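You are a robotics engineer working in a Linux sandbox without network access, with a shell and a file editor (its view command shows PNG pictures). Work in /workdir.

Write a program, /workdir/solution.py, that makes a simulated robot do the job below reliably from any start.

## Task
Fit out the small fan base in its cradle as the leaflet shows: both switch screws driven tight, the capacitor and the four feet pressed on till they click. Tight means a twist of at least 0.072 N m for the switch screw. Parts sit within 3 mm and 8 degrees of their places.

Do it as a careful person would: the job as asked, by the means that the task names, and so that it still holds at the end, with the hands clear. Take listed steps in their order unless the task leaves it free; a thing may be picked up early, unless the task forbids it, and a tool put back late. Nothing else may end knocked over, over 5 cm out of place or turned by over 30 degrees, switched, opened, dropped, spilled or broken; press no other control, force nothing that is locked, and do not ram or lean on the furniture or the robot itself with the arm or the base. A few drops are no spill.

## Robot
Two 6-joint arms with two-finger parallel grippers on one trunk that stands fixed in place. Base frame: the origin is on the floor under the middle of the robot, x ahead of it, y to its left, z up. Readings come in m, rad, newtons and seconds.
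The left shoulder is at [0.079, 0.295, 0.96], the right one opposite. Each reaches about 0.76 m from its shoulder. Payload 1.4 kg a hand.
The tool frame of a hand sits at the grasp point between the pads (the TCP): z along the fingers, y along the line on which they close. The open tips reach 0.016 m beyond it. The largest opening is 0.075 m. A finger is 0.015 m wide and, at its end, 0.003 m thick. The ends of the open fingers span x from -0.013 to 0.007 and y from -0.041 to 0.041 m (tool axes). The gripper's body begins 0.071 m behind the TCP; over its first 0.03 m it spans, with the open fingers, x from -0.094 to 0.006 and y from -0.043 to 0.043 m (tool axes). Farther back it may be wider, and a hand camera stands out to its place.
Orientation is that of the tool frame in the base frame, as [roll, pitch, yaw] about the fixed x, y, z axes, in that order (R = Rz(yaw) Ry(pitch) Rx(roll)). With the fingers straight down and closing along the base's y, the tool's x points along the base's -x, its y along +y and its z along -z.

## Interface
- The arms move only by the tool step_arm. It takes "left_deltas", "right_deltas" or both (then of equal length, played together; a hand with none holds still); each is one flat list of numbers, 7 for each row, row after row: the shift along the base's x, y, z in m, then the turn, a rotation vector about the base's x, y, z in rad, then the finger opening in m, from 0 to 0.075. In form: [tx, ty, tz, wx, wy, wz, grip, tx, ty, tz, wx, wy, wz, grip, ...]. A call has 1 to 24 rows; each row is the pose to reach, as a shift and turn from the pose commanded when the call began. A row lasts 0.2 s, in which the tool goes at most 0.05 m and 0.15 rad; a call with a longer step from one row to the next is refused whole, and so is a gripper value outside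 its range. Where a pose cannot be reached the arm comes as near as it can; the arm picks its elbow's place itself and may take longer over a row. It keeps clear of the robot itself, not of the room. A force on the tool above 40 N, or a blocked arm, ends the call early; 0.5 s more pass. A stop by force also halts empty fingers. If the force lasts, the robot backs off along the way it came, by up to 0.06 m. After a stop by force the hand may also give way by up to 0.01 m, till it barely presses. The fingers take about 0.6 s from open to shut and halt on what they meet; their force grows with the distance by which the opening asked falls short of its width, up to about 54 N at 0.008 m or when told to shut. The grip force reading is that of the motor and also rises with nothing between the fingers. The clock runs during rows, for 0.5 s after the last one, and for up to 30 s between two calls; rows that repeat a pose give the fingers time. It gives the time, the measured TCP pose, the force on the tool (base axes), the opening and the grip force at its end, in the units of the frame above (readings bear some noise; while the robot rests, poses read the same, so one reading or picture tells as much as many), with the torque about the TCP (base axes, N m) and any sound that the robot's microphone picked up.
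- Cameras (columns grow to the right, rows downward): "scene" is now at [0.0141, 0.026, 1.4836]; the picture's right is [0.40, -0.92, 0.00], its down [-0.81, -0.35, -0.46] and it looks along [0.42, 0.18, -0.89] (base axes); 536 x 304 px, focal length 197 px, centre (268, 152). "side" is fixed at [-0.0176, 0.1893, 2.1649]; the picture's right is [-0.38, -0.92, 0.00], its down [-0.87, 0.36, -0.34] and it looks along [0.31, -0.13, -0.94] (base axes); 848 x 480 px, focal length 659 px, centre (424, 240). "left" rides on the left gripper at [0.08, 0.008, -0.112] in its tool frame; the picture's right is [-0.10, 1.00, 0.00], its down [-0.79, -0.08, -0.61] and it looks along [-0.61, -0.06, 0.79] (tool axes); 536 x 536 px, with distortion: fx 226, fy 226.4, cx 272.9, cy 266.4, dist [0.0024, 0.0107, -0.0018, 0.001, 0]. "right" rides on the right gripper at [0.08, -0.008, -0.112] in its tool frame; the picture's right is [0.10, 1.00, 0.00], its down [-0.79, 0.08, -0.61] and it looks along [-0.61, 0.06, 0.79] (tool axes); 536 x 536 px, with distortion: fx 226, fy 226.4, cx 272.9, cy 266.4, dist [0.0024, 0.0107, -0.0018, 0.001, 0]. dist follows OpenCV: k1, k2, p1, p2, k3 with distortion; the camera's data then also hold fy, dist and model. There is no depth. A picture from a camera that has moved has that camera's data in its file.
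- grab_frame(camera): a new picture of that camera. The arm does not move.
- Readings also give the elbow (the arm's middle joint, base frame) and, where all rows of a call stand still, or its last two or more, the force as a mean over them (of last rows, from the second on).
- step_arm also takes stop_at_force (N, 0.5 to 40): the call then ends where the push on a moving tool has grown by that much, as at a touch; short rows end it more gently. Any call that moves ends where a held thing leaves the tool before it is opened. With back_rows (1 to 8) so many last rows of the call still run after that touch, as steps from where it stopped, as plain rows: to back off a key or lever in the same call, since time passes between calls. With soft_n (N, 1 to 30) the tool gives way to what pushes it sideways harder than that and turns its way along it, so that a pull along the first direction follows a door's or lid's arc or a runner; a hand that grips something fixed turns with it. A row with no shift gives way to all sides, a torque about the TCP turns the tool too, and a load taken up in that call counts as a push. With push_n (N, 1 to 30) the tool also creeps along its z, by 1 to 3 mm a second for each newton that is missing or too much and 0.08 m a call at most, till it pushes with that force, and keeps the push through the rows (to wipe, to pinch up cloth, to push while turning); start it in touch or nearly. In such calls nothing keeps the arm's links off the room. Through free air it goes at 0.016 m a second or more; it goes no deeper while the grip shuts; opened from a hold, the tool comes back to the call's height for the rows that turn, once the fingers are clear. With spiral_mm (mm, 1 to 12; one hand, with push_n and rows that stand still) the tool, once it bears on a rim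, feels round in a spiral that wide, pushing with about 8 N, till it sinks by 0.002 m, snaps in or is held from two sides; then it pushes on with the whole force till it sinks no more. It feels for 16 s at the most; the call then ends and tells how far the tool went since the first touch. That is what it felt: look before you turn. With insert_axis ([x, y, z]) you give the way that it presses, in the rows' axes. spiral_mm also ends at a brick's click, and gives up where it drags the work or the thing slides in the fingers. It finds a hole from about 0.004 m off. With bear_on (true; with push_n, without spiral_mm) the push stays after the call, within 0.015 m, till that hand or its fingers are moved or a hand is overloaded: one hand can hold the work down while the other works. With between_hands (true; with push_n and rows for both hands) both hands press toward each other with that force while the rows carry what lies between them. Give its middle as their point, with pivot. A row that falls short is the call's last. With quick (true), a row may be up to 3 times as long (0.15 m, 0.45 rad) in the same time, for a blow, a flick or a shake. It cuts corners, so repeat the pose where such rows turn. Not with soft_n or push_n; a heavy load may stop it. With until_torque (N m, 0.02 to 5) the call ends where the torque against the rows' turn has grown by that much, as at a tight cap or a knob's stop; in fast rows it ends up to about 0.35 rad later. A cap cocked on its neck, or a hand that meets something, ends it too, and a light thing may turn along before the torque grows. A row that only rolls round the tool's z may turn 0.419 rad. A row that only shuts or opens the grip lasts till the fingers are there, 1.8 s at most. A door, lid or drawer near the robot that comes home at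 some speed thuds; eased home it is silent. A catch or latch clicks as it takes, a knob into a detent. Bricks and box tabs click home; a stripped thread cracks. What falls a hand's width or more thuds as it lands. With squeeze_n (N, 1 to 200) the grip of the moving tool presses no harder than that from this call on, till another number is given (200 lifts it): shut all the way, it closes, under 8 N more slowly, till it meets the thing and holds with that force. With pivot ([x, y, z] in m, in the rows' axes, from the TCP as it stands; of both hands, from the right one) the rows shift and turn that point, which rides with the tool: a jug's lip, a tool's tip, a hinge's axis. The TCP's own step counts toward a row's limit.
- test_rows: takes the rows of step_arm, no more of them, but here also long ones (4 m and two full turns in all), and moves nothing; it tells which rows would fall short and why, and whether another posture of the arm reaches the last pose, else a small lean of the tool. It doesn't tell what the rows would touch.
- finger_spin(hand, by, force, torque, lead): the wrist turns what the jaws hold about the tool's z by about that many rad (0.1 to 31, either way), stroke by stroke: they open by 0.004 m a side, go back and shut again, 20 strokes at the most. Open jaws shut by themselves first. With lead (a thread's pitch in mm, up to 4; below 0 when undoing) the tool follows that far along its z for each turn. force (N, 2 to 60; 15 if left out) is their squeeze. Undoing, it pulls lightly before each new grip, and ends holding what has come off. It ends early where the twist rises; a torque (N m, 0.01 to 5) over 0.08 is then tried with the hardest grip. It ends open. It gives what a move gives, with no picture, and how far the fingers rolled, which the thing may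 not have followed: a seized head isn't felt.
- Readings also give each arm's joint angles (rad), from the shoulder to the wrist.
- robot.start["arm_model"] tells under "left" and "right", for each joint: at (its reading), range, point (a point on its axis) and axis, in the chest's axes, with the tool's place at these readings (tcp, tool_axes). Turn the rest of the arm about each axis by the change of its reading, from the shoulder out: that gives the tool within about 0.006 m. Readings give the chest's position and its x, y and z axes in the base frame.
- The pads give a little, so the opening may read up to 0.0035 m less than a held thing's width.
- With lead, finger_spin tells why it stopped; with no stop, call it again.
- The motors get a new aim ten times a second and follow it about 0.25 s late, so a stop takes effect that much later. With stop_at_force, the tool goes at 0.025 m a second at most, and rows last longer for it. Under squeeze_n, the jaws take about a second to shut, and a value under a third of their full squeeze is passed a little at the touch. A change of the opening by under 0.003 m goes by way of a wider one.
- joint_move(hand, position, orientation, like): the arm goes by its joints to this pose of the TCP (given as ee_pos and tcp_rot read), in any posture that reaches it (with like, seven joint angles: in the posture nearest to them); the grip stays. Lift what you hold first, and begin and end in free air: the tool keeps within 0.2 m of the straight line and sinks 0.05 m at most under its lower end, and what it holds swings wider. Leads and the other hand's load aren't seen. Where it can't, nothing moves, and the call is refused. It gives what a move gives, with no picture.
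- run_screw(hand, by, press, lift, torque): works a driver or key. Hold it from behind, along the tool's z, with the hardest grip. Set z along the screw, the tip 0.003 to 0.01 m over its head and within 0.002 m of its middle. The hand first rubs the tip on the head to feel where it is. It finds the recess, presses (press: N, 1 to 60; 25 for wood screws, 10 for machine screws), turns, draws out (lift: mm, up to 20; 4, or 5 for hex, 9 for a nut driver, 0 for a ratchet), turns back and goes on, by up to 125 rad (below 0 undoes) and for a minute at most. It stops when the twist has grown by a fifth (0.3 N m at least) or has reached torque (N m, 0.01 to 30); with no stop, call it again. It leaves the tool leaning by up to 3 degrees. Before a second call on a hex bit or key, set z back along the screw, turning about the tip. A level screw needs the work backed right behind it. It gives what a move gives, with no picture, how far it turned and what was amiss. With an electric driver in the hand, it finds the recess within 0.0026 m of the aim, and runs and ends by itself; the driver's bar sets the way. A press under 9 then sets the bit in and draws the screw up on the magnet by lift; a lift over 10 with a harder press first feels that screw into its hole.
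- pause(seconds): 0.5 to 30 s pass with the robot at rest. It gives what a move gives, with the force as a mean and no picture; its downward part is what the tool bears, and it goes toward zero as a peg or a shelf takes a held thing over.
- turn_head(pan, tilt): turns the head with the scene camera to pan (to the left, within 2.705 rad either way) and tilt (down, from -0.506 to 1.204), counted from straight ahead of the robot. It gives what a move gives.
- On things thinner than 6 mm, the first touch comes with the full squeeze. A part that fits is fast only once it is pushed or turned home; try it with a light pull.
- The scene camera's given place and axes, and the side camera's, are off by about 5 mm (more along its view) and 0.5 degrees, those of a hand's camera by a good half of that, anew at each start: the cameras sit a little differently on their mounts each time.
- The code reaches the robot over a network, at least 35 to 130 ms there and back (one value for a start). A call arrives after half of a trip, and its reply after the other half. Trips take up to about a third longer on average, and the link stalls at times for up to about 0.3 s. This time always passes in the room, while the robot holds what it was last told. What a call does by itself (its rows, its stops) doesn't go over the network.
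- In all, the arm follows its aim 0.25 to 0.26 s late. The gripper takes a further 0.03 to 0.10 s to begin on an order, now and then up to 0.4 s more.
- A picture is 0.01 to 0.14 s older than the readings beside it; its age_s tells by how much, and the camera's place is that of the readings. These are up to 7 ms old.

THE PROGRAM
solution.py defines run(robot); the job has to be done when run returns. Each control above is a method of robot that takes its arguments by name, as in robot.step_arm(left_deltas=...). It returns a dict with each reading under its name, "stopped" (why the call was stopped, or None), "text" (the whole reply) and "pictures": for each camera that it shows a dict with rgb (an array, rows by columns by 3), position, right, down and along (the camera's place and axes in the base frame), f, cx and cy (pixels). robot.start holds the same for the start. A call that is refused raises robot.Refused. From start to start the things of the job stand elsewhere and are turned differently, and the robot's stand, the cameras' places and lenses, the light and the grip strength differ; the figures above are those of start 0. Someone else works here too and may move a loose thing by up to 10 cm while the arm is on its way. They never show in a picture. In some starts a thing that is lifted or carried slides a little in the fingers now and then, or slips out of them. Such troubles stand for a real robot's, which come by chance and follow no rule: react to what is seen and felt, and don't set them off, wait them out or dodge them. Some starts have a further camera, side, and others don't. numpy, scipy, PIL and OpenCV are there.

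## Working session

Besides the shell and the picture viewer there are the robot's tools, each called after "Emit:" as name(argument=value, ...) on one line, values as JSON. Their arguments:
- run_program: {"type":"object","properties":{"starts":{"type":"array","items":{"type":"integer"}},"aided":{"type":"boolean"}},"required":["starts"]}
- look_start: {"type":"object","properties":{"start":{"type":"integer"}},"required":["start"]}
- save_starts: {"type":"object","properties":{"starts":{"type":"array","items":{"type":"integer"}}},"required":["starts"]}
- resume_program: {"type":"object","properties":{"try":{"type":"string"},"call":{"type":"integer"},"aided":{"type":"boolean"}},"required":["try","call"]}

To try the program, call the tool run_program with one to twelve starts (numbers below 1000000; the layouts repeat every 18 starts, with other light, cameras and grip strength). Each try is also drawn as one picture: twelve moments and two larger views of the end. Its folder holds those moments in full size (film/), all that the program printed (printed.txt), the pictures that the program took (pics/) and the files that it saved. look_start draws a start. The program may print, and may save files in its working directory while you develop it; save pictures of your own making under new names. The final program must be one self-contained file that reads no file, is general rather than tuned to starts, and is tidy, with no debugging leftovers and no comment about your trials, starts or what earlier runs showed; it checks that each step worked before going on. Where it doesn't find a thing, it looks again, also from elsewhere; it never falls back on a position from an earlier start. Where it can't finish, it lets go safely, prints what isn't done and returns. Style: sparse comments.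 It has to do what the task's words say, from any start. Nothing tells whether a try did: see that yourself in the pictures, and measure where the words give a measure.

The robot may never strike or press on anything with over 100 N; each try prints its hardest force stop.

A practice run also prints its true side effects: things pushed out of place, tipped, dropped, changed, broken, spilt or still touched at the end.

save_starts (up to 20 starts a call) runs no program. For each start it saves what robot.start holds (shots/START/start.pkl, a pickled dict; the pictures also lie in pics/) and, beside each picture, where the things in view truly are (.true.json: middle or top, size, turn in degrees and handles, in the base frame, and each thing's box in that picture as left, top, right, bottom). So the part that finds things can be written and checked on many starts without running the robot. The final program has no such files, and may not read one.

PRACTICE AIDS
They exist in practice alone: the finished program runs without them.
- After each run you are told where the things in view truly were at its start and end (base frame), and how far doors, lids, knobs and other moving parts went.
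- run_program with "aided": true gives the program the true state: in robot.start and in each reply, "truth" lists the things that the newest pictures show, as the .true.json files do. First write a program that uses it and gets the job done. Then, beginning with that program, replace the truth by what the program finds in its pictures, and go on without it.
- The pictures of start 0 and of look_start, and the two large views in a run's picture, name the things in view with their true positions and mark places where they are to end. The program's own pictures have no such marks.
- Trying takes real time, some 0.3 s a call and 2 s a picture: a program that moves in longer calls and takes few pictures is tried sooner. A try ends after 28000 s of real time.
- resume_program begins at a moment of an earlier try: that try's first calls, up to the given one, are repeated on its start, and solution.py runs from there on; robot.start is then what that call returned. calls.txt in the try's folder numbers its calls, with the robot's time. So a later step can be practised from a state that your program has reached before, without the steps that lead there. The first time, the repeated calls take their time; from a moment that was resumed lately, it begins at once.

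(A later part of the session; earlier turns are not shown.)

```bash
cd /workdir && cat src/shape.py src/see.py src/parts.py; cat src/devlog.py tmp/e.py build.sh
```

```text
# ---------------------------------------------------------------- shapes (dimensions in mm)

MM = 1e-3


def rect(w, d, r=0.0, at=(0, 0)):
    if r <= 0:
        return np.array([[w, -d], [w, d], [-w, d], [-w, -d]]) / 2 + at
    a = np.linspace(0, math.pi / 2, 5)
    arcs = [np.c_[sx * (w / 2 - r) + r * np.cos(a + k * math.pi / 2), sy * (d / 2 - r) + r * np.sin(a + k * math.pi / 2)]
            for k, (sx, sy) in enumerate([(1, 1), (-1, 1), (-1, -1), (1, -1)])]
    return np.vstack(arcs) + at


def disc(d, at=(0, 0), n=16):
    a = np.arange(n) * 2 * math.pi / n
    return np.c_[np.cos(a), np.sin(a)] * d / 2 * 2 / (1 + math.cos(math.pi / n)) + at


class Shape:
    """Convex solids, and points along the edges that a camera can see."""

    def __init__(self, step=2.0, tone=None):
        self.step, self.tone, self.solids, self.faces, self.rows = step, tone, [], [], []

    def edge(self, a, b, n1, n2, outline_only):
        """The face with the normal n1 lies to the left of the way from a to b."""
        k = max(1, round(np.linalg.norm(b - a) / self.step + 0.013))
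        for s in (np.arange(k) + 0.5) / k:
            self.rows.append(np.r_[(a + s * (b - a)) * MM, unit(b - a), n1, n2, outline_only])

    def prism(self, low, z0, z1, high=None, T=None, edges='tbs', solid=True, inward=False):
        """edges: t, b, s for the top, bottom and sides; a capital takes them only where they form an outline."""
        T = np.eye(4) if T is None else T
        high = low if high is None else high
        n = len(low)
        A, B = apply(T, np.c_[low, np.full(n, z0)]), apply(T, np.c_[high, np.full(n, z1)])
        A2, B2, up = np.roll(A, -1, 0), np.roll(B, -1, 0), T[:3, 2]
        N = np.cross(B2 - A, B - A2)
        N *= (-1 if inward else 1) / np.linalg.norm(N, axis=1)[:, None]
        for i in range(n):
            if 't' in edges.lower():
                self.edge(*(B[i], B2[i])[::-1 if inward else 1], up, N[i], 'T' in edges)
            if 'b' in edges.lower():
                self.edge(*(A2[i], A[i])[::-1 if inward else 1], -up, N[i], 'B' in edges)
            if 's' in edges.lower():
                self.edge(A[i], B[i], N[i - 1], N[i], 'S' in edges or N[i - 1] @ N[i] > 0.8)
        if solid:
            normals = np.vstack([N, up, -up])
            self.solids.append(np.c_[normals, np.sum(normals * np.vstack([A, B[0], A[0]]), 1) * MM])
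            self.faces.append([np.array([A[i], A2[i], B2[i], B[i]]) * MM for i in range(n)] + [B * MM, A[::-1] * MM])
        return self

    def mark(self, poly, z, T=None):
        T = np.eye(4) if T is None else T
        A = apply(T, np.c_[poly, np.full(len(poly), z)])
        for a, b in zip(A, np.roll(A, -1, 0)):
            self.edge(b, a, T[:3, 2], T[:3, 2], False)
        return self

    def done(self):
        E = np.array(self.rows).reshape(-1, 13)
        self.P, self.tan, self.n1, self.n2, self.outline = E[:, :3], E[:, 3:6], E[:, 6:9], E[:, 9:12], E[:, 12] > 0
        self.corners = [np.vstack(f[-2:]) for f in self.faces]
        self.hull = np.vstack(self.corners)
        balls = [np.r_[(c.max(0) + c.min(0)) / 2, np.linalg.norm(c - (c.max(0) + c.min(0)) / 2, axis=1).max()] for c in self.corners + [self.hull]]
        self.balls, self.ball = np.array(balls[:-1]), balls[-1]
        pts = np.vstack([self.hull, self.P])
        self.skin = pts[np.unique(np.round(pts / max(0.004, self.ball[3] / 7)), axis=0, return_index=True)[1]]
        return self

    def blocks(self, pts, eye, grow=0.0):
        """Which of the points are hidden from the eye."""
        hid = np.zeros(len(pts), bool)
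        ray = eye - pts
        length = np.linalg.norm(ray, axis=1)
        ray = ray / length[:, None]
        for planes, ball in zip(self.solids, self.balls):
            to = ball[:3] - pts
            along = np.sum(to * ray, 1)
            near = np.nonzero((np.sum(to * to, 1) - np.maximum(along, 0) ** 2 < (ball[3] + 2 * abs(grow)) ** 2) & ~hid)[0]
            if len(near):
                rate = ray[near] @ planes[:, :3].T
                t = (planes[:, 3] + grow - pts[near] @ planes[:, :3].T) / np.where(abs(rate) < 1e-9, 1e-9, rate)
                enter = np.where(rate <= -1e-9, t, 0).max(1).clip(0)
                leave = np.minimum(np.where(rate > -1e-9, t, 9).min(1), length[near])
                hid[near] = leave > enter
        return hid

    def seen(self, eye):
        ray = eye - self.P
        ray /= np.linalg.norm(ray, axis=1)[:, None]
        f1, f2 = np.sum(ray * self.n1, 1), np.sum(ray * self.n2, 1)
        idx = np.nonzero(np.where(self.outline, (f1 > 0) != (f2 > 0), np.maximum(f1, f2) > 0.05))[0]
        return idx[~self.blocks(self.P[idx] + ray[idx] * 4e-4, eye, -5e-5)]

    def depth(self, pts):
        """Signed distance of the points from the solids (never more than the true one)."""
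        low, high = self.hull.min(0), self.hull.max(0)
        d = np.linalg.norm(np.maximum(np.maximum(low - pts, pts - high), 0), axis=1)
        near = d < 0.03
        if near.any():
            close = pts[near].T
            d[near] = np.min([(planes[:, :3] @ close - planes[:, 3:]).max(0) for planes in self.solids], 0)
        return d


# ---------------------------------------------------------------- pictures

class View:
    """A picture, its camera's pose T and the shapes that may hide things in it."""

    def __init__(self, pic):
        self.rgb = pic['rgb']
        self.f = np.array([pic['f'], pic.get('fy', pic['f'])], float)
        self.c = np.array([pic['cx'], pic['cy']], float)
        self.dist = np.array(pic.get('dist', np.zeros(5)), float)
        U, _, V = np.linalg.svd(np.array([pic['right'], pic['down'], pic['along']], float).T)
        self.told = pose(U @ V, pic['position'])
        self.T = self.told.copy()
        self.hiders = []

    def img(self):
        img = cv2.GaussianBlur(self.rgb.astype(np.float32), (0, 0), 0.6)
        return img * np.float32(170 / max(np.percentile(img[::2, ::2], 90), 20))

    def pixels(self, X):
        x, y = (X[:, :2] / np.maximum(X[:, 2:], 1e-3)).clip(-3, 3).T
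        k1, k2, p1, p2, k3 = self.dist
        r = x * x + y * y
        g = 1 + r * (k1 + r * (k2 + r * k3))
        return np.c_[x * g + 2 * p1 * x * y + p2 * (r + 2 * x * x), y * g + p1 * (r + 2 * y * y) + 2 * p2 * x * y] * self.f + self.c

    def project(self, pts):
        return self.pixels(apply(inv(self.T), np.atleast_2d(pts)))

    def rays(self, uv):
        K = np.array([[self.f[0], 0, self.c[0]], [0, self.f[1], self.c[1]], [0, 0, 1]])
        n = cv2.undistortPoints(np.asarray(uv, float).reshape(-1, 1, 2), K, self.dist)[:, 0]
        return np.c_[n, np.ones(len(n))] @ self.T[:3, :3].T

    def on_level(self, uv, z):
        d = self.rays(uv)
        return self.T[:3, 3] + d * ((z - self.T[2, 3]) / np.minimum(d[:, 2], -1e-3))[:, None]

    def inside(self, uv, rim=3):
        h, w = self.rgb.shape[:2]
        return (uv[:, 0] > rim) & (uv[:, 0] < w - 1 - rim) & (uv[:, 1] > rim) & (uv[:, 1] < h - 1 - rim)

    def hidden(self, pts, but=None):
        hid = np.zeros(len(pts), bool)
        for shape, T, grow in self.hiders:
            if T is not but:
                back = inv(T)
                hid |= shape.blocks(apply(back, pts), apply(back, self.T[:3, 3]), grow)
        return hid

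    def colours(self, uv):
        uv = np.asarray(uv, np.float32)
        rows = uv.reshape(len(uv), -1, 2)
        out = cv2.remap(self.img, rows[..., 0], rows[..., 1], cv2.INTER_LINEAR, borderMode=cv2.BORDER_REPLICATE)
        return out.reshape(uv.shape[:-1] + (3,))

    def visible(self, shape, T):
        idx = shape.seen(apply(inv(T), self.T[:3, 3]))
        pts = apply(T, shape.P[idx])
        X = apply(inv(self.T), pts)
        ok = self.inside(self.pixels(X)) & (X[:, 2] > 0.01)
        ok[ok] = ~self.hidden(pts[ok])
        return idx[ok]

    def contour(self, shape, T, idx):
        M = inv(self.T) @ T
        X = apply(M, shape.P[idx])
        uv = self.pixels(X)
        t = self.pixels(X + shape.tan[idx] @ M[:3, :3].T * 1e-4) - uv
        t /= np.linalg.norm(t, axis=1)[:, None] + 1e-12
        facing = np.sum(X * (shape.n1[idx] @ M[:3, :3].T), 1) < 0
        return X, uv, t[:, ::-1] * (-1, 1) * np.where(facing, 1, -1)[:, None]

    def edges(self, uv, n, reach, tone=None):
        """For each point the offset along its normal to the likeliest edge, and that edge's contrast."""
        s = np.arange(-math.ceil(reach * 2) - 2, math.ceil(reach * 2) + 3) * 0.5
        line = uv[:, None] + n[:, None] * s[:, None]
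        t = (n[:, ::-1] * (1, -1))[:, None]
        c = (self.colours(line) + self.colours(line + t * 0.8) + self.colours(line - t * 0.8)) / 3
        fall = c[:, :-2] - c[:, 2:]
        g = np.linalg.norm(fall, axis=2)
        mid, s = g[:, 1:-1], s[2:-2]
        score = np.sqrt(mid) * ((mid >= g[:, :-2]) & (mid > g[:, 2:])) * np.exp(-0.7 * (s / reach) ** 2)
        if tone is not None:
            score *= fall[:, 1:-1] @ tone > 0
        k, i = score.argmax(1), np.arange(len(uv))
        a, b, c = g[i, k], g[i, k + 1], g[i, k + 2]
        return s[k] + 0.25 * (a - c) / np.minimum(a - 2 * b + c, -1e-6), b * (score[i, k] > 0)


class Fit:
    def __init__(self, T, info, share, count, score=0.0):
        self.T, self.info, self.share, self.count, self.score = T, info, share, count, score


def fit_edges(shape, T, views, sigma, reaches=(5, 3, 2, 1.5, 1.5), prior=None):
    """Move a shape onto the pictures' edges. sigma: how far it may stray from the prior, in its own axes."""
    prior = T if prior is None else prior
    shapes = shape if isinstance(shape, list) else [shape] * len(views)
    stiff = np.diag(1 / np.square(sigma)) if np.ndim(sigma) == 1 else sigma
    info, share, count, seen = np.zeros((6, 6)), 0.0, 0, None
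    for turn, reach in enumerate(reaches):
        if turn % 2 == 0:
            seen = [v.visible(s, T) for v, s in zip(views, shapes)]
        J, r, g = [], [], []
        for v, shape, idx in zip(views, shapes, seen):
            if len(idx):
                X, uv, n = v.contour(shape, T, idx)
                off, contrast = v.edges(uv, n, reach, shape.tone)
                m = n * v.f / X[:, 2:]
                m = np.c_[m, -np.sum(m * X[:, :2], 1) / X[:, 2]] @ v.T[:3, :3].T @ T[:3, :3]
                J.append(np.c_[m, np.cross(shape.P[idx], m)])
                r.append(off)
                g.append(contrast)
        if not J:
            return Fit(T, info, 0.0, 0)
        J, r, g = np.vstack(J), np.concatenate(r), np.concatenate(g)
        trust = np.clip((g - 3) / 20, 0, 1)
        x, away = np.zeros(6), untwist(inv(prior) @ T)
        for scale in (0.6 * reach, 0.35 * reach, 0.25 * reach):
            w = trust / (1 + ((r - J @ x) / scale) ** 2) ** 2 / max(0.6, 0.3 * reach) ** 2
            info = J.T @ (J * w[:, None])
            x = np.linalg.solve(info + stiff, J.T @ (w * r) - stiff @ away)
        T = T @ twist(x)
        count = len(r)
        share = float(np.mean((abs(r - J @ x) < 0.8) & (g > 6)))
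    away = untwist(inv(prior) @ T)
    return Fit(T, info, share, count, np.sum(trust * np.exp(-((r - J @ x) / 0.7) ** 2) - 0.3) / len(views) - away @ stiff @ away / 4)


def swing_to_match(shape, T, view, span, rolls=(0.0,)):
    """Turn the camera so that the shape's edges lie on the picture's; the search covers span pixels either way."""
    img = cv2.GaussianBlur(view.img, (0, 0), 1.0)
    gx, gy = cv2.Sobel(img, cv2.CV_32F, 1, 0, scale=0.125), cv2.Sobel(img, cv2.CV_32F, 0, 1, scale=0.125)
    maps = []
    for a in np.arange(8) * math.pi / 8:
        along = np.linalg.norm(gx * math.cos(a) + gy * math.sin(a), axis=2)
        across = np.linalg.norm(gy * math.cos(a) - gx * math.sin(a), axis=2)
        maps.append(cv2.GaussianBlur(np.clip(along - across, 0, 12), (0, 0), 1.2))
    maps = np.pad(np.array(maps), ((0, 0), (1, 1), (1, 1)))
    idx = view.visible(shape, T)
    if len(idx) < 20:
        return view.T
    idx = idx[::max(1, len(idx) // 250)]
    X, uv, n = view.contour(shape, T, idx)
    kind = np.round(np.arctan2(n[:, 1], n[:, 0]) * 8 / math.pi).astype(int) % 8
    aim = unit(X.mean(0))
    a = unit(np.cross(aim, EY))
    steps = np.arange(-span, span + 1, 2.5) / view.f[0]
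    best = (-1, None)
    for i, roll in ((i, roll) for i in steps for roll in rolls):
        R = Rotation.from_rotvec(i * a + roll * aim + np.outer(steps, np.cross(aim, a))).as_matrix()
        px = np.round(view.pixels((X @ R.transpose(0, 2, 1)).reshape(-1, 3))).astype(int).reshape(len(R), -1, 2) + 1
        score = maps[kind, px[..., 1].clip(0, maps.shape[1] - 1), px[..., 0].clip(0, maps.shape[2] - 1)].sum(1)
        if score.max() > best[0]:
            best = score.max(), R[score.argmax()]
    return view.T @ pose(best[1].T)


# ---------------------------------------------------------------- the things of the job

TABLE = 0.74
FLOOR, BOSS, POST, RIM = 39.0, 53.35, 76.75, 80.0
POSTS = [(x, y) for x in (56, -56) for y in (81, -81)]


def base_shape():
    s = Shape(3.0, np.array([-0.8, 1, 1]))
    outer, inner = rect(150, 200, 24.6), rect(144.6, 194.6, 21.9)
    s.prism(outer, 36, RIM, edges='t', solid=False).prism(inner, FLOOR, RIM, edges='t', solid=False, inward=True)
    s.rows = [r for r in s.rows if r[0] < 0.06 or abs(r[1]) > 0.01]
    for k in range(len(outer)):
        s.prism(np.array([inner[k - 1], outer[k - 1], outer[k], inner[k]]), 36, RIM, edges='')
    s.step = 2.0
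    for at in POSTS:
        s.prism(disc(14, at), FLOOR, POST, edges='t').mark(disc(6.3, at, 12), POST)
    for y in (-1, 1):
        s.prism(rect(14, 23.1, 3.3, (-34, y * 56.4)), FLOOR, BOSS, edges='t').mark(disc(4.85, (-34, y * 61), 12), BOSS)
    for y in (-33, -11, 11, 33):
        s.mark(rect(20.35, 16.3, 0, (-34, y)), FLOOR)
    return s.mark(disc(23.35, (44, 0), 24), FLOOR).done()


def holes(s, d, y, z):
    return s.mark(disc(d, (0, y), 12), z).mark(disc(d, (0, -y), 12), z)


def key_shape():
    s = Shape(1.5).prism(rect(20.2, 16.2), 1.5, 12.5, edges='bs').prism(rect(23, 19), 12.5, 14.5)
    return s.prism(rect(13.7, 11.7), 14.5, 26).done()


def switch_shape():
    s = Shape(2).prism(rect(27.3, 91.5), 0.2, 15.6).prism(rect(18.2, 138, 3), 0, 3, edges='tB')
    return holes(holes(s, 5.85, 61, 3), 4.55, 50.5, 3).prism(rect(1.5, 72), 15.6, 22, edges='').done()


def weight_shape():
    return holes(Shape(2).prism(rect(34, 44, 4.2), 0, 18), 5.65, 12, 18).done()


def terminal_shape():
    s = holes(Shape(1.5).prism(rect(15.9, 32, 2.2), 0, 13.8), 4.65, 8, 13.8)
    for at in [(x, y) for x in (-4, 4) for y in (-13, 0, 13)]:
        s.mark(disc(3.55, at, 8), 14.8)
    return s.done()


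def grommet_shape():
    s = Shape(1.5).prism(rect(3.3, 13.8), 4, 14.6, edges='ts')
    for x in (-4.15, 4.15):
        s.prism(rect(5, 22, 0, (x, 0)), 0, 14.6)
    s.rows = [r for r in s.rows if abs(r[0]) > 0.00166 or abs(r[1]) > 0.00689]
    return s.done()


def capacitor_shape():
    s = holes(Shape(2).prism(rect(18, 64, 3.9), 0, 4), 4.6, 27, 4)
    can = disc(24, n=24)
    for side in (-1, 1):
        T = pose(rot(EX * side * math.pi / 2), (0, 0, 14.5))
        s.prism(can, 0, 20, T=T, edges='S').prism(can, 20, 21, disc(22, n=24), T=T, edges='tB')
        for y in (13.5, 16):
            first = len(s.rows)
            s.prism(disc(24.1, n=24), y - 1, y, T=T, edges='t', solid=False)
            for r in s.rows[first:]:
                r[6:9] = r[9:12]
    return s.done()


def turned(step, profile, n=24, smooth=(0, 0)):
    """A round thing from (height, diameter) pairs; between the smooth heights its rings do not show."""
    s, ring = Shape(step), disc(2, n=n)
    for (z0, d0), (z1, d1) in zip(profile, profile[1:]):
        if z1 > z0:
            s.prism(ring * d0 / 2, z0, z1, ring * d1 / 2, edges='S')
    line = np.array([(profile[0][0], 0), *profile, (profile[-1][0], 0)]) * (1, 0.5)
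    slopes = [unit(d) for d in np.diff(line, axis=0)]
    for (z, r), below, above in zip(line[1:], slopes, slopes[1:]):
        if below[1] * above[0] > below[0] * above[1] and not smooth[0] < z < smooth[1]:
            for a, b in zip(ring, np.roll(ring, -1, 0)):
                n1, n2 = (np.r_[unit(a + b) * d[0], -d[1]] for d in (above, below))
                s.edge(np.r_[a * r, z], np.r_[b * r, z], n1, n2, True)
    return s.done()


def plate_shape():
    s = Shape(4).prism(rect(143.2, 193.1, 21), 0, 3.2, edges='TB')
    s.step = 2
    for at in POSTS:
        s.mark(disc(7.5, at, 12), 3.2)
    return s.prism(rect(12, 40), 3.2, 12.4).done()


def cradle_shape():
    s = Shape().prism(rect(186, 238), 0, 8, edges='').prism(rect(140, 190, 20), 8, FLOOR, edges='')
    for k in (-1, 1):
        s.prism(rect(50, 10, 0, (0, k * 107.5)), 8, 54, edges='')
        for y in (-58, 58):
            s.prism(rect(10, 34, 0, (k * 82.5, y)), 8, 54, edges='')
    for x, y, apart, top in ((18, -47, 27, 48), (6, 8, 8, 49), (18, 55, 12, 52), (-34, 0, 50.5, 62)):
        for k in (-1, 1):
            s.prism(rect(4, 4, 0, (x, y + k * apart)), FLOOR, top, edges='')
    return s.done()


BASE, CRADLE = base_shape(), cradle_shape()
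DRIVER = turned(2, [(0, 1.2), (4, 5), (60, 5), (60, 13), (68, 18.5), (75, 19.5), (75, 23.4), (127.5, 23.4), (131.6, 15)], 16, (62, 140))
TOOL_BLOCK = Shape(2).prism(rect(60, 60), 0, 46).mark(disc(7, n=10), 46).done()
PARTS_BLOCK = Shape(4).prism(rect(80, 135), 0, 20).done()
FOOT = turned(1.5, [(0, 6), (11.5, 6), (11.5, 20), (21, 20), (24, 16.5)])
SCREW = turned(1, [(0, 5), (12, 5), (12, 9), (14.3, 9), (16, 7)], 16)


import pickle, time, traceback, os, base64, zlib
np.set_printoptions(precision=1, suppress=True, linewidth=200)
SPY = None
class Spy:
    def __init__(s, robot):
        global SPY
        SPY = s
        s._r = robot; s.start = robot.start; s.Refused = robot.Refused; s.calls = []; s.n = 0; s.t = 0; s.truth = None; s.log = open('log.txt', 'w'); s.pics = 0
    def __getattr__(s, k):
        f = getattr(s._r, k)
        def g(**kw):
            s.n += 1
            o = f(**kw); s.t = o.get('t', s.t)
            if o.get('truth') is not None: s.truth = o['truth']
            s.pics += k == 'grab_frame'
            if o.get('stopped') or extra(o.get('text', '')) and k != 'grab_frame': say('  !!', k, extra(o['text'])[:300])
            s.calls.append((k, kw, {a: ({c: {x: y for x, y in p.items() if x != 'rgb'} for c, p in b.items()} if a == 'pictures' else b) for a, b in o.items()}))
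            return o
        return g
def extra(text):
    return ' | '.join(l for l in text.split('\n') if l and not l.startswith(('left', 'right', 'chest', 'head', 't:', 'stops so far')))
def draw(v, shape, T, size=300):
    uv = v.project(apply(T, shape.hull)); lo, hi = uv.min(0), uv.max(0); c = (lo + hi) / 2; r = min(max(hi - lo) / 2 * 1.25 + 14, 270); k = size / (2 * r)
    M = np.array([[k, 0, k * (0.5 - c[0] + r) - 0.5], [0, k, k * (0.5 - c[1] + r) - 0.5]])
    im = cv2.warpAffine(v.rgb, M, (size, size), flags=cv2.INTER_CUBIC).astype(np.float32)
    im = (255 * np.clip(im / max(np.percentile(im, 99.5), 1), 0, 1) ** 0.8).astype(np.uint8)[..., ::-1].copy()
    idx = v.visible(shape, T)
    if len(idx):
        for p in v.project(apply(T, shape.P[idx])) @ M[:, :2].T + M[:, 2]:
            cv2.circle(im, (int(p[0] * 16), int(p[1] * 16)), 12, (255, 0, 255), -1, cv2.LINE_AA, 4)
    return im[::-1, ::-1].copy()
def say(*words, pic=None):
    line = '%d %.0fs ' % (SPY.n, SPY.t) + ' '.join(np.array2string(w, precision=2 if abs(w).max() <= 1 else 1) if isinstance(w, np.ndarray) and w.size else str(w) for w in words)
    print(line, file=SPY.log, flush=True)
    for i, p in enumerate([] if pic is None else pic if isinstance(pic, list) else [pic]):
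        im = draw(*p); cv2.putText(im, '%d %s' % (SPY.n, words[0]), (3, 14), 0, 0.5, (0, 0, 255), 1)
        cv2.imwrite('dbg_%04d_%d.jpg' % (SPY.n, i), im)
def freeze(bench):
    arms = [{k: v for k, v in a.__dict__.items() if k not in ('robot', 'chain', 'load')} | {'chain': a.chain.__dict__, 'load': bench.things.index(a.load) if a.load else None} for a in bench.arms]
    things = [{k: v for k, v in t.__dict__.items() if k not in ('kind', 'shape')} for t in bench.things]
    rest = {k: v for k, v in bench.__dict__.items() if k not in ('robot', 'arms', 'things', 'rig', 'clutter')}
    sight = [(bench.arms.index(s[0]),) + s[1:] for s in bench.rig.sightings]
    return dict(arms=arms, things=things, rest=rest, sight=sight, base=bench.rig.base, clutter=(bench.clutter.back, np.packbits(bench.clutter.field < 0)), n=SPY.n if SPY else 0)
def thaw(robot, d):
    W = Bench.__new__(Bench); W.__dict__.update(d['rest']); W.robot = robot; W.things = []; W.arms = []
    for t in d['things']:
        th = Thing(t['name'], None, 0); th.__dict__.update(t); W.things.append(th)
    for a in d['arms']:
        A = Arm.__new__(Arm); A.__dict__.update(a); A.dbg = []; A.robot = robot; A.chain = Chain.__new__(Chain); A.chain.__dict__.update(a['chain'])
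        A.load = None if a['load'] is None else W.things[a['load']]; W.arms.append(A)
    W.rig = Rig(W.arms, d['base']); W.rig.sightings = [(W.arms[s[0]],) + s[1:] for s in d['sight']]
    W.clutter = Clutter.__new__(Clutter); W.clutter.back = d['clutter'][0]
    solid = np.unpackbits(d['clutter'][1])[:np.prod(Clutter.CELLS)].reshape(Clutter.CELLS) > 0
    W.clutter.field = ndimage.distance_transform_edt(~solid).astype(np.float32) * Clutter.STEP - 0.002
    return W
def checkpoint(bench, tag):
    pickle.dump(freeze(bench), open('state_%s.pkl' % tag, 'wb')); say('CHECKPOINT', tag)
def resumed(robot):
    d = pickle.loads(zlib.decompress(base64.b64decode(STATE))); robot.n = d['n']
    return thaw(robot, d)
def finish(robot):
    import resource
    print('calls', robot.n, 'pics', robot.pics, 't', robot.t, 'cpu', round(time.process_time()), 'MB', resource.getrusage(0).ru_maxrss // 1024)
    pickle.dump(dict(calls=robot.calls, start=robot.start), open('log.pkl', 'wb'))
def trouble():
    say('EXC', traceback.format_exc()[-700:] if not isinstance(sys.exc_info()[1], Trouble) else sys.exc_info()[1])
def tru(name, near=None):
    L = [t for t in SPY.truth or [] if name in t['name'] and 'centre' in t and (name != 'screw' or 'driver' not in t['name'])]
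    if near is not None: L = sorted(L, key=lambda t: np.linalg.norm(t['centre'] - near))[:1]
    return [(t['centre'], t['yaw'], t['tilt']) for t in L]
def tru_in(bench, thing, goal):
    """true centre of the thing less the model's centre in the seat, corrected by the true base"""
    L = tru(thing.name if 'key' not in thing.name else thing.name.split()[0], apply(goal, thing.kind.middle))
    if not L: return ''
    return 'TRUE %s tilt %s' % (np.round((np.array(L[0][0]) - apply(goal, thing.kind.middle)) * 1e3).astype(int).tolist(), L[0][2])
import sys
START = int(os.getcwd().split('start')[-1]) if 'start' in os.getcwd() else 0
SHORT={'ballast weight':'weight','cord grommet':'grommet','piano switch':'switch','push-in foot':'foot','run capacitor':'capacitor','switch screw':'screw','terminal block':'terminal','vented base plate':'plate','yellow cross screwdriver':'driver'}
def patch(W):
    """compare the survey with the truth, and mend it"""
    seen=[]
    for L in [SPY.start.get('truth')]+[c[2].get('truth') for c in SPY.calls]:
        for t in L or []:
            if 'centre' in t and not any(o['name']==t['name'] and np.linalg.norm(np.subtract(o['centre'],t['centre']))<0.004 for o in seen): seen.append(t)
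    b=[t for t in seen if t['name']=='small fan base'][0];M=W.base@inv(flat(b['centre'][0],b['centre'][1],TABLE,yaw_of(W.base)+wrap(math.radians(b['yaw']+90)-yaw_of(W.base),math.pi)))
    good=[t for t in W.things if 'block' in t.name]
    for t in seen:
        n=SHORT.get(t['name'],t['name'].replace('piano ',''))
        if n not in KINDS: continue
        c=apply(M,t['centre']);k=KINDS[n];r=int(np.argmin([abs(np.degrees(np.arccos(R[2,2]))-t['tilt']) for R in k.rests]))
        m=[x for x in W.things if x.name==n and np.linalg.norm((x.at-c)[:2])<0.008 and x.rest==r and (k.round or abs(wrap(yaw_of(x.T)-math.radians(t['yaw']+90)-yaw_of(M),math.pi))<0.2)]
        if m: good.append(m[0])
        else:
            say('PATCH',n,apply(inv(W.base),c)*1e3,t['yaw'],t['tilt'],'had',[(apply(inv(W.base),x.at)*1e3,x.rest) for x in W.things if x.name==n])
            T=flat(c[0],c[1],TABLE,math.radians(t['yaw']+90)+yaw_of(M))@k.rests[r]
            if n=='plate': T[2,3]=t['centre'][2]-0.0062
            good.append(Thing(n,T,r))
    W.things=good
def steps(W,todo):
    for k in todo:
        t0=time.time()
        try:
            if k=='D':
                D=Driving(W);D.MOST=4;D.run(SEATS[5:7])
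            elif k=='F':
                D=Driving(W);D.run(SEATS[5:7])
            elif k=='R':
                D=Driving(W);D.fetch(SEATS[5:7]);D.put_back()
            else: fit_part(W,SEATS[k])
        except Exception:
            trouble()
            for a in W.arms:
                if a.load:
                    t=a.load;a.load=None;t.T=None;t.fitted=True;W.park(a);a.fingers(OPEN)
            if not isinstance(k,str): SEATS[k].done=True
        say('STEP',k,'real %.0f s'%(time.time()-t0));checkpoint(W,str(k))
TODO={2:[0,1,2,3,4],6:[4,5,6,'D'],9:[7,8,9,10],14:[11,12,13,14,15],20:[7,8,9,10],24:[11,12,13,14,15],27:[4,5,6,'D'],32:[4,5,6,'D'],0:['R',10,7],5:['R',11,12],10:[0,1,2,3],17:[7,8,9,10,11]}
def run(robot):
    robot=Spy(robot)
    try:
        W=Bench(robot);survey(W);patch(W);checkpoint(W,'survey')
        steps(W,TODO[START])
        for a in W.arms: W.park(a)
    except Exception: trouble()
    finish(robot)
#!/bin/bash
cd /workdir; cat src/{kin,shape,see,parts,hand,kinds,arm,world}.py $(ls src/{find,plan,handle,screw,job}.py 2>/dev/null) "$@" > solution.py; python -c "import ast;ast.parse(open('solution.py').read())"
```

```bash
cd /workdir && sed -n 1,92p src/screw.py; for r in 027_start6 027_start32; do echo == $r; cut -c1-260 runs/$r/log.txt | grep -v "aim\| dip\| shaken\|slide" | tail -70; done
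```

```text
# ---------------------------------------------------------------- driving the screws

def driver_grip(lean, height):
    return pose(rot(-EY * math.radians(lean)) @ DOWN, (0, 0, height * MM))


def sweep(bench, arm, G, at, lifts, but=None):
    """The longest run of turns, clockwise, through which the hand can hold the upright driver with its tip at the point."""
    yaws = math.atan2(*(at - arm.root)[1::-1]) + np.radians(np.arange(180, -181, -5))
    ok = np.ones(len(yaws), bool)
    for lift in lifts:
        tools = np.array([flat(*(at + EZ * lift), yaw) @ G for yaw in yaws])
        ok &= arm.reach(tools)[1] > 0.03
        if ok.any():
            ok[ok] = bench.room(arm, tools[ok], hand_balls(23, arm.side), but=but, alone=True) > 0.005
    names = ndimage.label(ok)[0]
    return yaws[names == np.bincount(names[ok]).argmax()] if ok.any() else yaws[:0]


def handle_end(view, T):
    """How far along its axis the driver is from T, by the lower end of its yellow handle; None if that does not show."""
    eye = apply(inv(T), view.T[:3, 3])
    front, s = unit(eye * (1, 1, 0)), np.arange(-25, 25, 0.25) * MM
    pts = [front * 0.0063 + np.cross(EZ, front) * u + np.outer(0.060 + s, EZ) for u in (-0.0015, 0, 0.0015)]
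    c = view.colours(view.project(apply(T, np.vstack(pts)))).reshape(3, -1, 3).mean(0)
    yellow = (c[:, :2].min(1) - c[:, 2]) / (c.max(1) + 20)
    k = np.argmin(np.cumsum(yellow - 0.42))
    if not 16 < k < len(s) - 16 or yellow[k:k + 16].mean() < 0.45:
        return None
    return s[k - 8 + np.argmax(ndimage.gaussian_filter1d(c[:, :2].min(1) - c[:, 2], 2, order=1)[k - 8:k + 9])]


class Stand:
    """A hole that the driver can stand in: in its block, or in a post of the base while it changes hands."""

    def __init__(self, top, depth, play, block=None):
        self.own, self.depth, self.play, self.block = np.array(top), depth, play, block

    def top(self, bench):
        return apply(self.block.T if self.block else bench.base, self.own)

    def yaws(self, bench, arm, G, driver):
        return sweep(bench, arm, G, self.top(bench), (-self.depth, 0.008), driver)

    def look(self, bench, arm):
        view = bench.look(arm)
        if self.block:
            unhide(view, self.block.T)
            first = self.block.T
            starts = [shifted(first, np.r_[d, 0] * 0.004) for d in ((0, 0), *COMPASS[::4])]
            fit = best_fit(view, TOOL_BLOCK, starts, lying(self.block.kind, first, 0.003, 0.03), first, (5, 4, 3, 2, 1.5, 1.5))
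            say('  block', 'share %.2f n %d base %.2f' % (fit.share, fit.count, view.share), (fit.T - first)[:3, 3] * 1e3, pic=(view, TOOL_BLOCK, fit.T))
            if fit.share > 0.45:
                self.block.T = fit.T
            view.hiders.append((TOOL_BLOCK, self.block.T, 0))
        return view


def middle(yaws):
    return yaws[len(yaws) // 2]


class Driving:
    """Turns the screws by swinging the hand round the upright driver, a quarter turn at a time."""
    GRIPS = [(lean, height) for lean in (20, 30, 40, 48, 56, 63, 70) for height in (82, 100)]
    STROKE, HEAD, RECESS = math.radians(112), 0.016, 0.0028

    def __init__(self, bench):
        self.bench, self.arm = bench, None
        self.driver, block = (next((t for t in bench.things if t.name == name), None) for name in ('driver', 'tool block'))
        if self.driver is None or block is None:
            raise Trouble('the driver or its block is not to be found')
        self.block, self.posts = Stand((0, 0, 0.046), 0.04, 0.001, block), [Stand(np.r_[at, POST] * MM, 0.02, 0.0007) for at in POSTS[2:]]
        self.stand, self.home = self.block, yaw_of(self.driver.T)

    def facing(self):
        """The held driver's pose in the tool frame, turned about its axis so that x points away from the hand."""
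        x = self.driver.held[2, :3]
        return self.driver.held @ flat(0, 0, 0, math.atan2(x[1], x[0]))

    def tip(self):
        return (self.arm.tool() @ self.driver.held)[:3, 3]

    def tool(self, tip, yaw):
        return flat(*tip, yaw) @ inv(self.facing())

    def see(self, stand=None):
        view = stand.look(self.bench, self.arm) if stand else self.bench.look(self.arm)
        slide = handle_end(view, view.load)
        if slide is not None:
== 027_start6
781 827s   block share 0.96 n 191 base 0.00 [ 2.5  0.8 -0.7]
781 827s   sight share 0.87 n 94 lean [-0.3 26. ] tip z 745.8 [([0.636, -0.119, 0.811], -72.0, 1)]
783 829s   block share 0.88 n 197 base 0.00 [-0.3   0.39 -0.73]
783 829s   sight share 0.83 n 98 lean [ 3.3 25.2] tip z 744.8 [([0.636, -0.119, 0.811], -72.0, 1)]
785 830s   block share 0.91 n 197 base 0.00 [-0.2   0.21  0.18]
785 830s   sight share 0.86 n 98 lean [ 3.  26.2] tip z 744.9 [([0.636, -0.119, 0.811], -72.0, 1)]
787 832s   block share 0.88 n 197 base 0.00 [ 0.4 -1.2 -0.1]
787 832s   sight share 0.86 n 98 lean [ 2.8 28.6] tip z 744.9 [([0.636, -0.119, 0.811], -72.0, 1)]
789 834s   block share 0.87 n 198 base 0.00 [-0.38  0.86 -0.04]
789 834s   sight share 0.80 n 98 lean [ 4.4 25.5] tip z 744.8 [([0.636, -0.119, 0.811], -72.0, 1)]
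791 835s   block share 0.90 n 197 base 0.00 [-0.3  -0.33 -0.62]
791 835s   sight share 0.81 n 98 lean [ 4.  27.6] tip z 744.2 [([0.636, -0.119, 0.811], -72.0, 1)]
792 836s take driver right off 0.4 gap 22.2 [([0.637, -0.121, 0.811], -72.0, 0)]
793 836s   block share 0.99 n 197 base 0.00 [-0.07  0.01  0.01]
795 838s   in hand share 0.82 [-0.1  0.3 -0.1  1.8 -0.   0. ] grip [-0.6  0.  -0.6 -0.   5.9  0. ] [([0.636, -0.121, 0.862], -72.0, 0)]
795 838s relay [-56.  -81.   76.8] left 48.0 0.1
803 846s  point 0.5 n 2 q2 1.34 [1.4 0.9 5.4]
806 850s   depth [ -0.7  -0.2 -13.1] []
808 852s   depth [  1.6   1.4 -13.8] []
811 858s stood deep 13.8 yaw off home 28 []
816 871s   sight share 0.78 n 89 lean [-105.7 -122.7] tip z 802.3 []
818 875s   sight share 0.92 n 122 lean [-103.3 -121.5] tip z 803.0 [([0.453, 0.103, 0.868], -43.0, 9)]
820 877s   sight share 0.95 n 123 lean [-102.7 -122.2] tip z 803.0 [([0.453, 0.103, 0.868], -43.0, 9)]
822 879s   sight share 0.93 n 123 lean [-104.5 -121.2] tip z 803.1 [([0.453, 0.103, 0.868], -43.0, 9)]
823 881s take driver left off 0.7 gap 20.7 [([0.454, 0.113, 0.868], -45.0, 6)]
826 883s   in hand share 0.79 [-0.  -0.1 -0.   2.8 -0.2 -0. ] grip [-0.9  0.  -3.1 -0.   7.6  0. ] [([0.448, 0.115, 0.893], -45.0, 5)]
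839 896s  point 0.7 n 4 q2 1.83 [ 1.8 -1.2  5.3]
845 904s  end 0 [ 0.6  0.1 -5.3] deep 2.8 felt [0.1, 0.11, 0.1] lean 48 [(0.797, -168.0)]
856 916s  point 0.9 n 4 q2 1.83 [ 1.6 -1.   4.8]
862 924s  end 1 [ 1.   0.1 -5.6] deep 2.8 felt [0.11, 0.09, 0.08] lean 48 [(0.797, 101.0)]
873 936s  point 1.0 n 4 q2 1.83 [ 1.5 -1.3  4.3]
879 944s  end 2 [ 2.3  0.2 -6. ] deep 2.8 felt [0.11, 0.08, 0.09] lean 48 [(0.797, 12.0)]
894 959s  point 0.6 n 6 q2 1.83 [ 1.9 -0.9  5.5]
900 967s  end 3 [-1.7  1.3 -3.2] deep 2.8 felt [0.06, 0.1, 0.07] lean 48 [(0.796, -96.0)]
910 979s  point 0.9 n 2 q2 1.66 [ 0.8 -1.2  4.1]
913 981s  end 0 [-1.7  2.6 -8.5] deep 2.8 felt [] lean 48 [(0.796, -96.0)]
926 992s  point 0.6 n 5 q2 1.65 [ 1.3 -0.9  4.7]
929 993s  end 1 [-0.9  2.4 -7.4] deep 2.8 felt [] lean 48 [(0.796, -96.0)]
936 1000s  point 0.9 n 2 q2 1.65 [ 1.6 -1.7  5.6]
939 1001s  end 2 [ 0.9  2.3 -8.9] deep 2.8 felt [] lean 48 [(0.796, -96.0)]
954 1014s  point 0.6 n 6 q2 1.65 [ 1.3 -1.3  4.7]
957 1015s  end 3 [ -4.2   3.1 -10.8] deep 2.8 felt [] lean 48 [(0.796, -96.0)]
958 1016s relay back [-56.  -81.   76.8] right 48.0 0.1
964 1023s  point 0.7 n 1 q2 2.08 [ 1.6 -1.1  4.8]
967 1027s   depth [ 3.9 -3.  -5.9] [([0.456, 0.111, 0.879], -46.0, 2)]
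969 1030s   depth [  0.8  -0.4 -15.5] [([0.455, 0.111, 0.868], -46.0, 4)]
971 1032s   depth [  2.7  -1.4 -16.1] [([0.456, 0.111, 0.868], -46.0, 4)]
974 1037s stood deep 16.1 yaw off home 27 [([0.452, 0.113, 0.868], -47.0, 9)]
977 1047s   sight share 0.93 n 54 lean [-142.5   61.7] tip z 800.6 []
979 1053s   sight share 0.85 n 122 lean [-129.9   73.2] tip z 802.6 [([0.452, 0.113, 0.868], -47.0, 9)]
981 1054s   sight share 0.87 n 123 lean [-129.5   74.1] tip z 802.9 [([0.452, 0.113, 0.868], -47.0, 9)]
983 1056s   sight share 0.88 n 123 lean [-129.    75.8] tip z 803.0 [([0.452, 0.113, 0.868], -47.0, 9)]
985 1058s   sight share 0.86 n 123 lean [-128.6   75.5] tip z 803.0 [([0.452, 0.113, 0.868], -47.0, 9)]
987 1059s   sight share 0.89 n 123 lean [-127.6   83.9] tip z 802.4 [([0.452, 0.113, 0.868], -47.0, 9)]
988 1061s take driver right off 0.5 gap 21.1 [([0.455, 0.104, 0.868], -48.0, 7)]
991 1063s   in hand share 0.67 [ -0.1  -0.8  -0.2 -14.   -0.3   0. ] grip [-1.1  0.  -1.2  0.   6.8 -0. ] [([0.453, 0.102, 0.892], -48.0, 6)]
993 1066s   block share 0.93 n 132 base 0.00 [-1.3  2.3  1.1]
995 1067s   block share 0.97 n 146 base 0.00 [ 0.8 -2.1  0.5]
997 1069s   block share 0.94 n 140 base 0.00 [ 0.97 -0.83  0.76]
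999 1070s   block share 0.93 n 138 base 0.00 [-0.23  0.72 -0.72]
999 1070s  point 0.8 n 2 q2 1.13 [0.7 0.2 3.8]
1002 1074s   block share 1.00 n 167 base 0.00 [-5.8 -2.2 -0.7]
1002 1074s   depth [ -0.9  -0.2 -23.7] [([0.628, -0.124, 0.829], -77.0, 3)]
1004 1077s   block share 0.99 n 197 base 0.00 [-3.5 -1.4 -0.2]
1004 1077s   depth [  0.9   0.5 -35.2] [([0.624, -0.125, 0.818], -77.0, 4)]
1006 1080s   block share 0.98 n 198 base 0.00 [-0.09  0.07 -0.07]
1006 1080s   depth [  2.8   1.  -36.3] [([0.624, -0.125, 0.818], -77.0, 4)]
1009 1085s stood deep 36.3 yaw off home -1 [([0.627, -0.126, 0.811], -76.0, 2)]
1009 1085s STEP D real 372 s
1009 1085s CHECKPOINT D
== 027_start32
207 291s confirm screw share 0.63 presence 0.78 base 0.00 [-1.4 -2.6  0.1]
213 296s take screw left q2 1.91 slack 24 room 12 off 0.9 n 1 [ 0.4  0.1 -0.7  1.9  3.4  3.3] gap 7.6 of 9.0 share 0.71 base 0.00
215 298s gauge share 0.94 was 0.47 n 18 moved 1.9 base 0.00 [   1.6    0.2    2.6   -0.1 -111.7   -0. ]
217 301s gauge share 0.89 was 0.44 n 18 moved 1.0 base 0.97 [-1.1  0.1 -1.  -2.1 54.5 -0.7]
244 325s  stuck [-1.2  8.9 -2. ] xyz [-1.3  1.1  3.8] base 0.97 TRUE [10, -1, 7] tilt 3
257 338s  stuck [-1.   4.9 -1.9] xyz [-1.3  0.7  3.8] base 0.98 TRUE [10, -1, 7] tilt 2
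270 352s  stuck [ 1.6  9.7 -1.1] xyz [-0.8  1.2  3.8] base 0.98 TRUE [10, 0, 7] tilt 3
285 366s  stuck [-2.2  6.2 -5.4] xyz [-1.2  1.2  3.7] base 0.97 TRUE [10, 0, 7] tilt 2
302 383s  stuck [-2.8  8.7 -4.9] xyz [-1.6  2.1  3.7] base 0.98 TRUE [10, 0, 7] tilt 2
317 398s  stuck [-8.1  6.6 -3.7] xyz [-1.4  0.5  3.6] base 0.97 TRUE [10, -1, 7] tilt 1
342 420s  stuck [-3.6  8.9 -1.9] xyz [-0.8  2.4  3.8] base 0.98 TRUE [10, 1, 7] tilt 1
359 436s  stuck [-6.2 -1.5  3.9] xyz [-2.1  0.1  3.5] base 0.98 TRUE [9, -1, 7] tilt 1
380 456s  stuck [-1.  10.7 -0.6] xyz [-0.4  2.   3.8] base 0.98 TRUE [11, 0, 7] tilt 1
393 469s  stuck [-4.1  0.3  4.3] xyz [-2.5  1.1  3.6] base 0.98 TRUE [9, 0, 7] tilt 0
405 479s IN screw attempt 10
409 484s check screw share 0.33 n 36 base 0.96 [ 0.2  0.1  2.9 -4.1 11.1  0. ] TRUE [48, -26, -15] tilt 78
409 484s STEP 6 real 603 s
409 484s CHECKPOINT 6
409 484s direct right 70.0 0.1 [ 20.2 -54.8]
413 496s   block share 0.70 n 115 base 0.64 [-1.3 -2.5  0.4]
413 496s   sight share 1.00 n 52 lean [15.3 35.3] tip z 746.0 []
416 504s   block share 0.94 n 249 base 0.00 [-0.5 -0.7 -1.1]
416 504s   sight share 0.87 n 101 lean [ 4.5 25.7] tip z 744.5 []
418 506s   block share 0.91 n 210 base 0.00 [0.56 0.67 0.24]
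418 506s   sight share 0.92 n 102 lean [-6.2 23.4] tip z 744.7 []
420 507s   block share 0.88 n 207 base 0.00 [ 0.7 -0.3  1.1]
420 507s   sight share 0.94 n 102 lean [-12.1  23. ] tip z 745.8 []
422 509s   block share 0.87 n 196 base 0.00 [-0.14  0.48 -0.26]
422 509s   sight share 0.94 n 102 lean [-12.4  23.2] tip z 745.5 []
424 511s   block share 0.95 n 204 base 0.00 [0.1  0.12 0.19]
424 511s   sight share 0.93 n 102 lean [-14.2  22.4] tip z 745.8 []
425 512s take driver right off 0.5 gap 22.0 []
426 512s   block share 0.85 n 204 base 0.00 [ 0.16 -0.46  0.03]
428 514s   in hand share 0.74 [-0.  -0.   0.   1.2 -0.1  0. ] grip [ 0.2  0.   0.2  0.  -7.8  0. ] []
446 534s  point 1.0 n 6 q2 0.87 [0.2 0.1 4.7]
449 535s  end 0 [-0.7  3.  -8.6] deep 2.8 felt [] lean 70 [(0.8, -17.0)]
464 548s  point 1.6 n 6 q2 0.85 [-0.4 -0.1  3.9]
467 549s  end 1 [-0.5  3.4 -8.7] deep 2.8 felt [] lean 70 [(0.799, -17.0)]
482 562s  point 0.9 n 6 q2 0.86 [0.3 0.5 4.3]
485 564s  end 2 [ 2.4  2.5 -8.6] deep 2.8 felt [] lean 70 [(0.799, -17.0)]
500 576s  point 2.1 n 6 q2 0.88 [ 0.2 -0.9  2.1]
503 578s  end 3 [-3.5  2.4 -8.5] deep 2.8 felt [] lean 70 [(0.797, -10.0)]
517 591s  point 1.0 n 4 q2 1.57 [1.8 0.2 4.5]
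520 593s  end 0 [-1.   2.2 -8.4] deep 2.8 felt [] lean 70 [(0.782, 68.0)]
535 605s  point 1.5 n 6 q2 1.56 [2.3 0.4 4.5]
538 607s  end 1 [-1.   1.6 -8.7] deep 2.8 felt [] lean 70 [(0.782, 68.0)]
547 615s  point 0.5 n 3 q2 1.56 [1.5 0.5 4.9]
550 616s  end 2 [ 1.8  2.3 -8.4] deep 2.8 felt [] lean 70 [(0.782, 68.0)]
561 626s  point 0.6 n 4 q2 1.57 [1.5 0.6 4.3]
564 628s  end 3 [-3.2  2.3 -8.4] deep 2.8 felt [] lean 70 [(0.782, 68.0)]
567 634s   block share 1.00 n 45 base 0.00 [-1.8  0.2 -0.4]
569 636s   block share 0.82 n 114 base 0.00 [ 0.6   0.35 -0.22]
571 637s   block share 0.81 n 111 base 0.00 [0.35 0.68 0.82]
573 639s   block share 0.82 n 111 base 0.00 [-0.01  0.04  0.03]
575 640s   block share 0.82 n 110 base 0.00 [-0.1  -0.04 -0.07]
577 642s   block share 0.83 n 110 base 0.00 [-0.01  0.1  -0.07]
579 643s   block share 0.82 n 109 base 0.00 [-0.18 -0.18 -0.34]
581 645s   block share 0.82 n 98 base 0.00 [-0.7 -0.3 -1.5]
581 645s  point 0.6 n 6 q2 1.76 [1.3 0.7 5.6]
584 649s   block share 0.82 n 161 base 0.00 [-8.3 -0.3  0.9]
584 649s   depth [  1.6  -0.8 -21.2] []
586 652s   block share 0.81 n 188 base 0.00 [-4.1 -0.2 -0.2]
586 652s   depth [  0.1  -0.1 -35.6] []
588 654s   block share 0.86 n 198 base 0.00 [-0.52 -0.82 -0.62]
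588 654s   depth [  0.7  -0.2 -39.5] []
590 657s   block share 0.87 n 198 base 0.00 [ 0.4 -1.3 -0.5]
590 657s   depth [  0.9  -0.2 -39.8] []
593 663s stood deep 39.8 yaw off home -1 []
593 663s STEP D real 289 s
593 663s CHECKPOINT D
```

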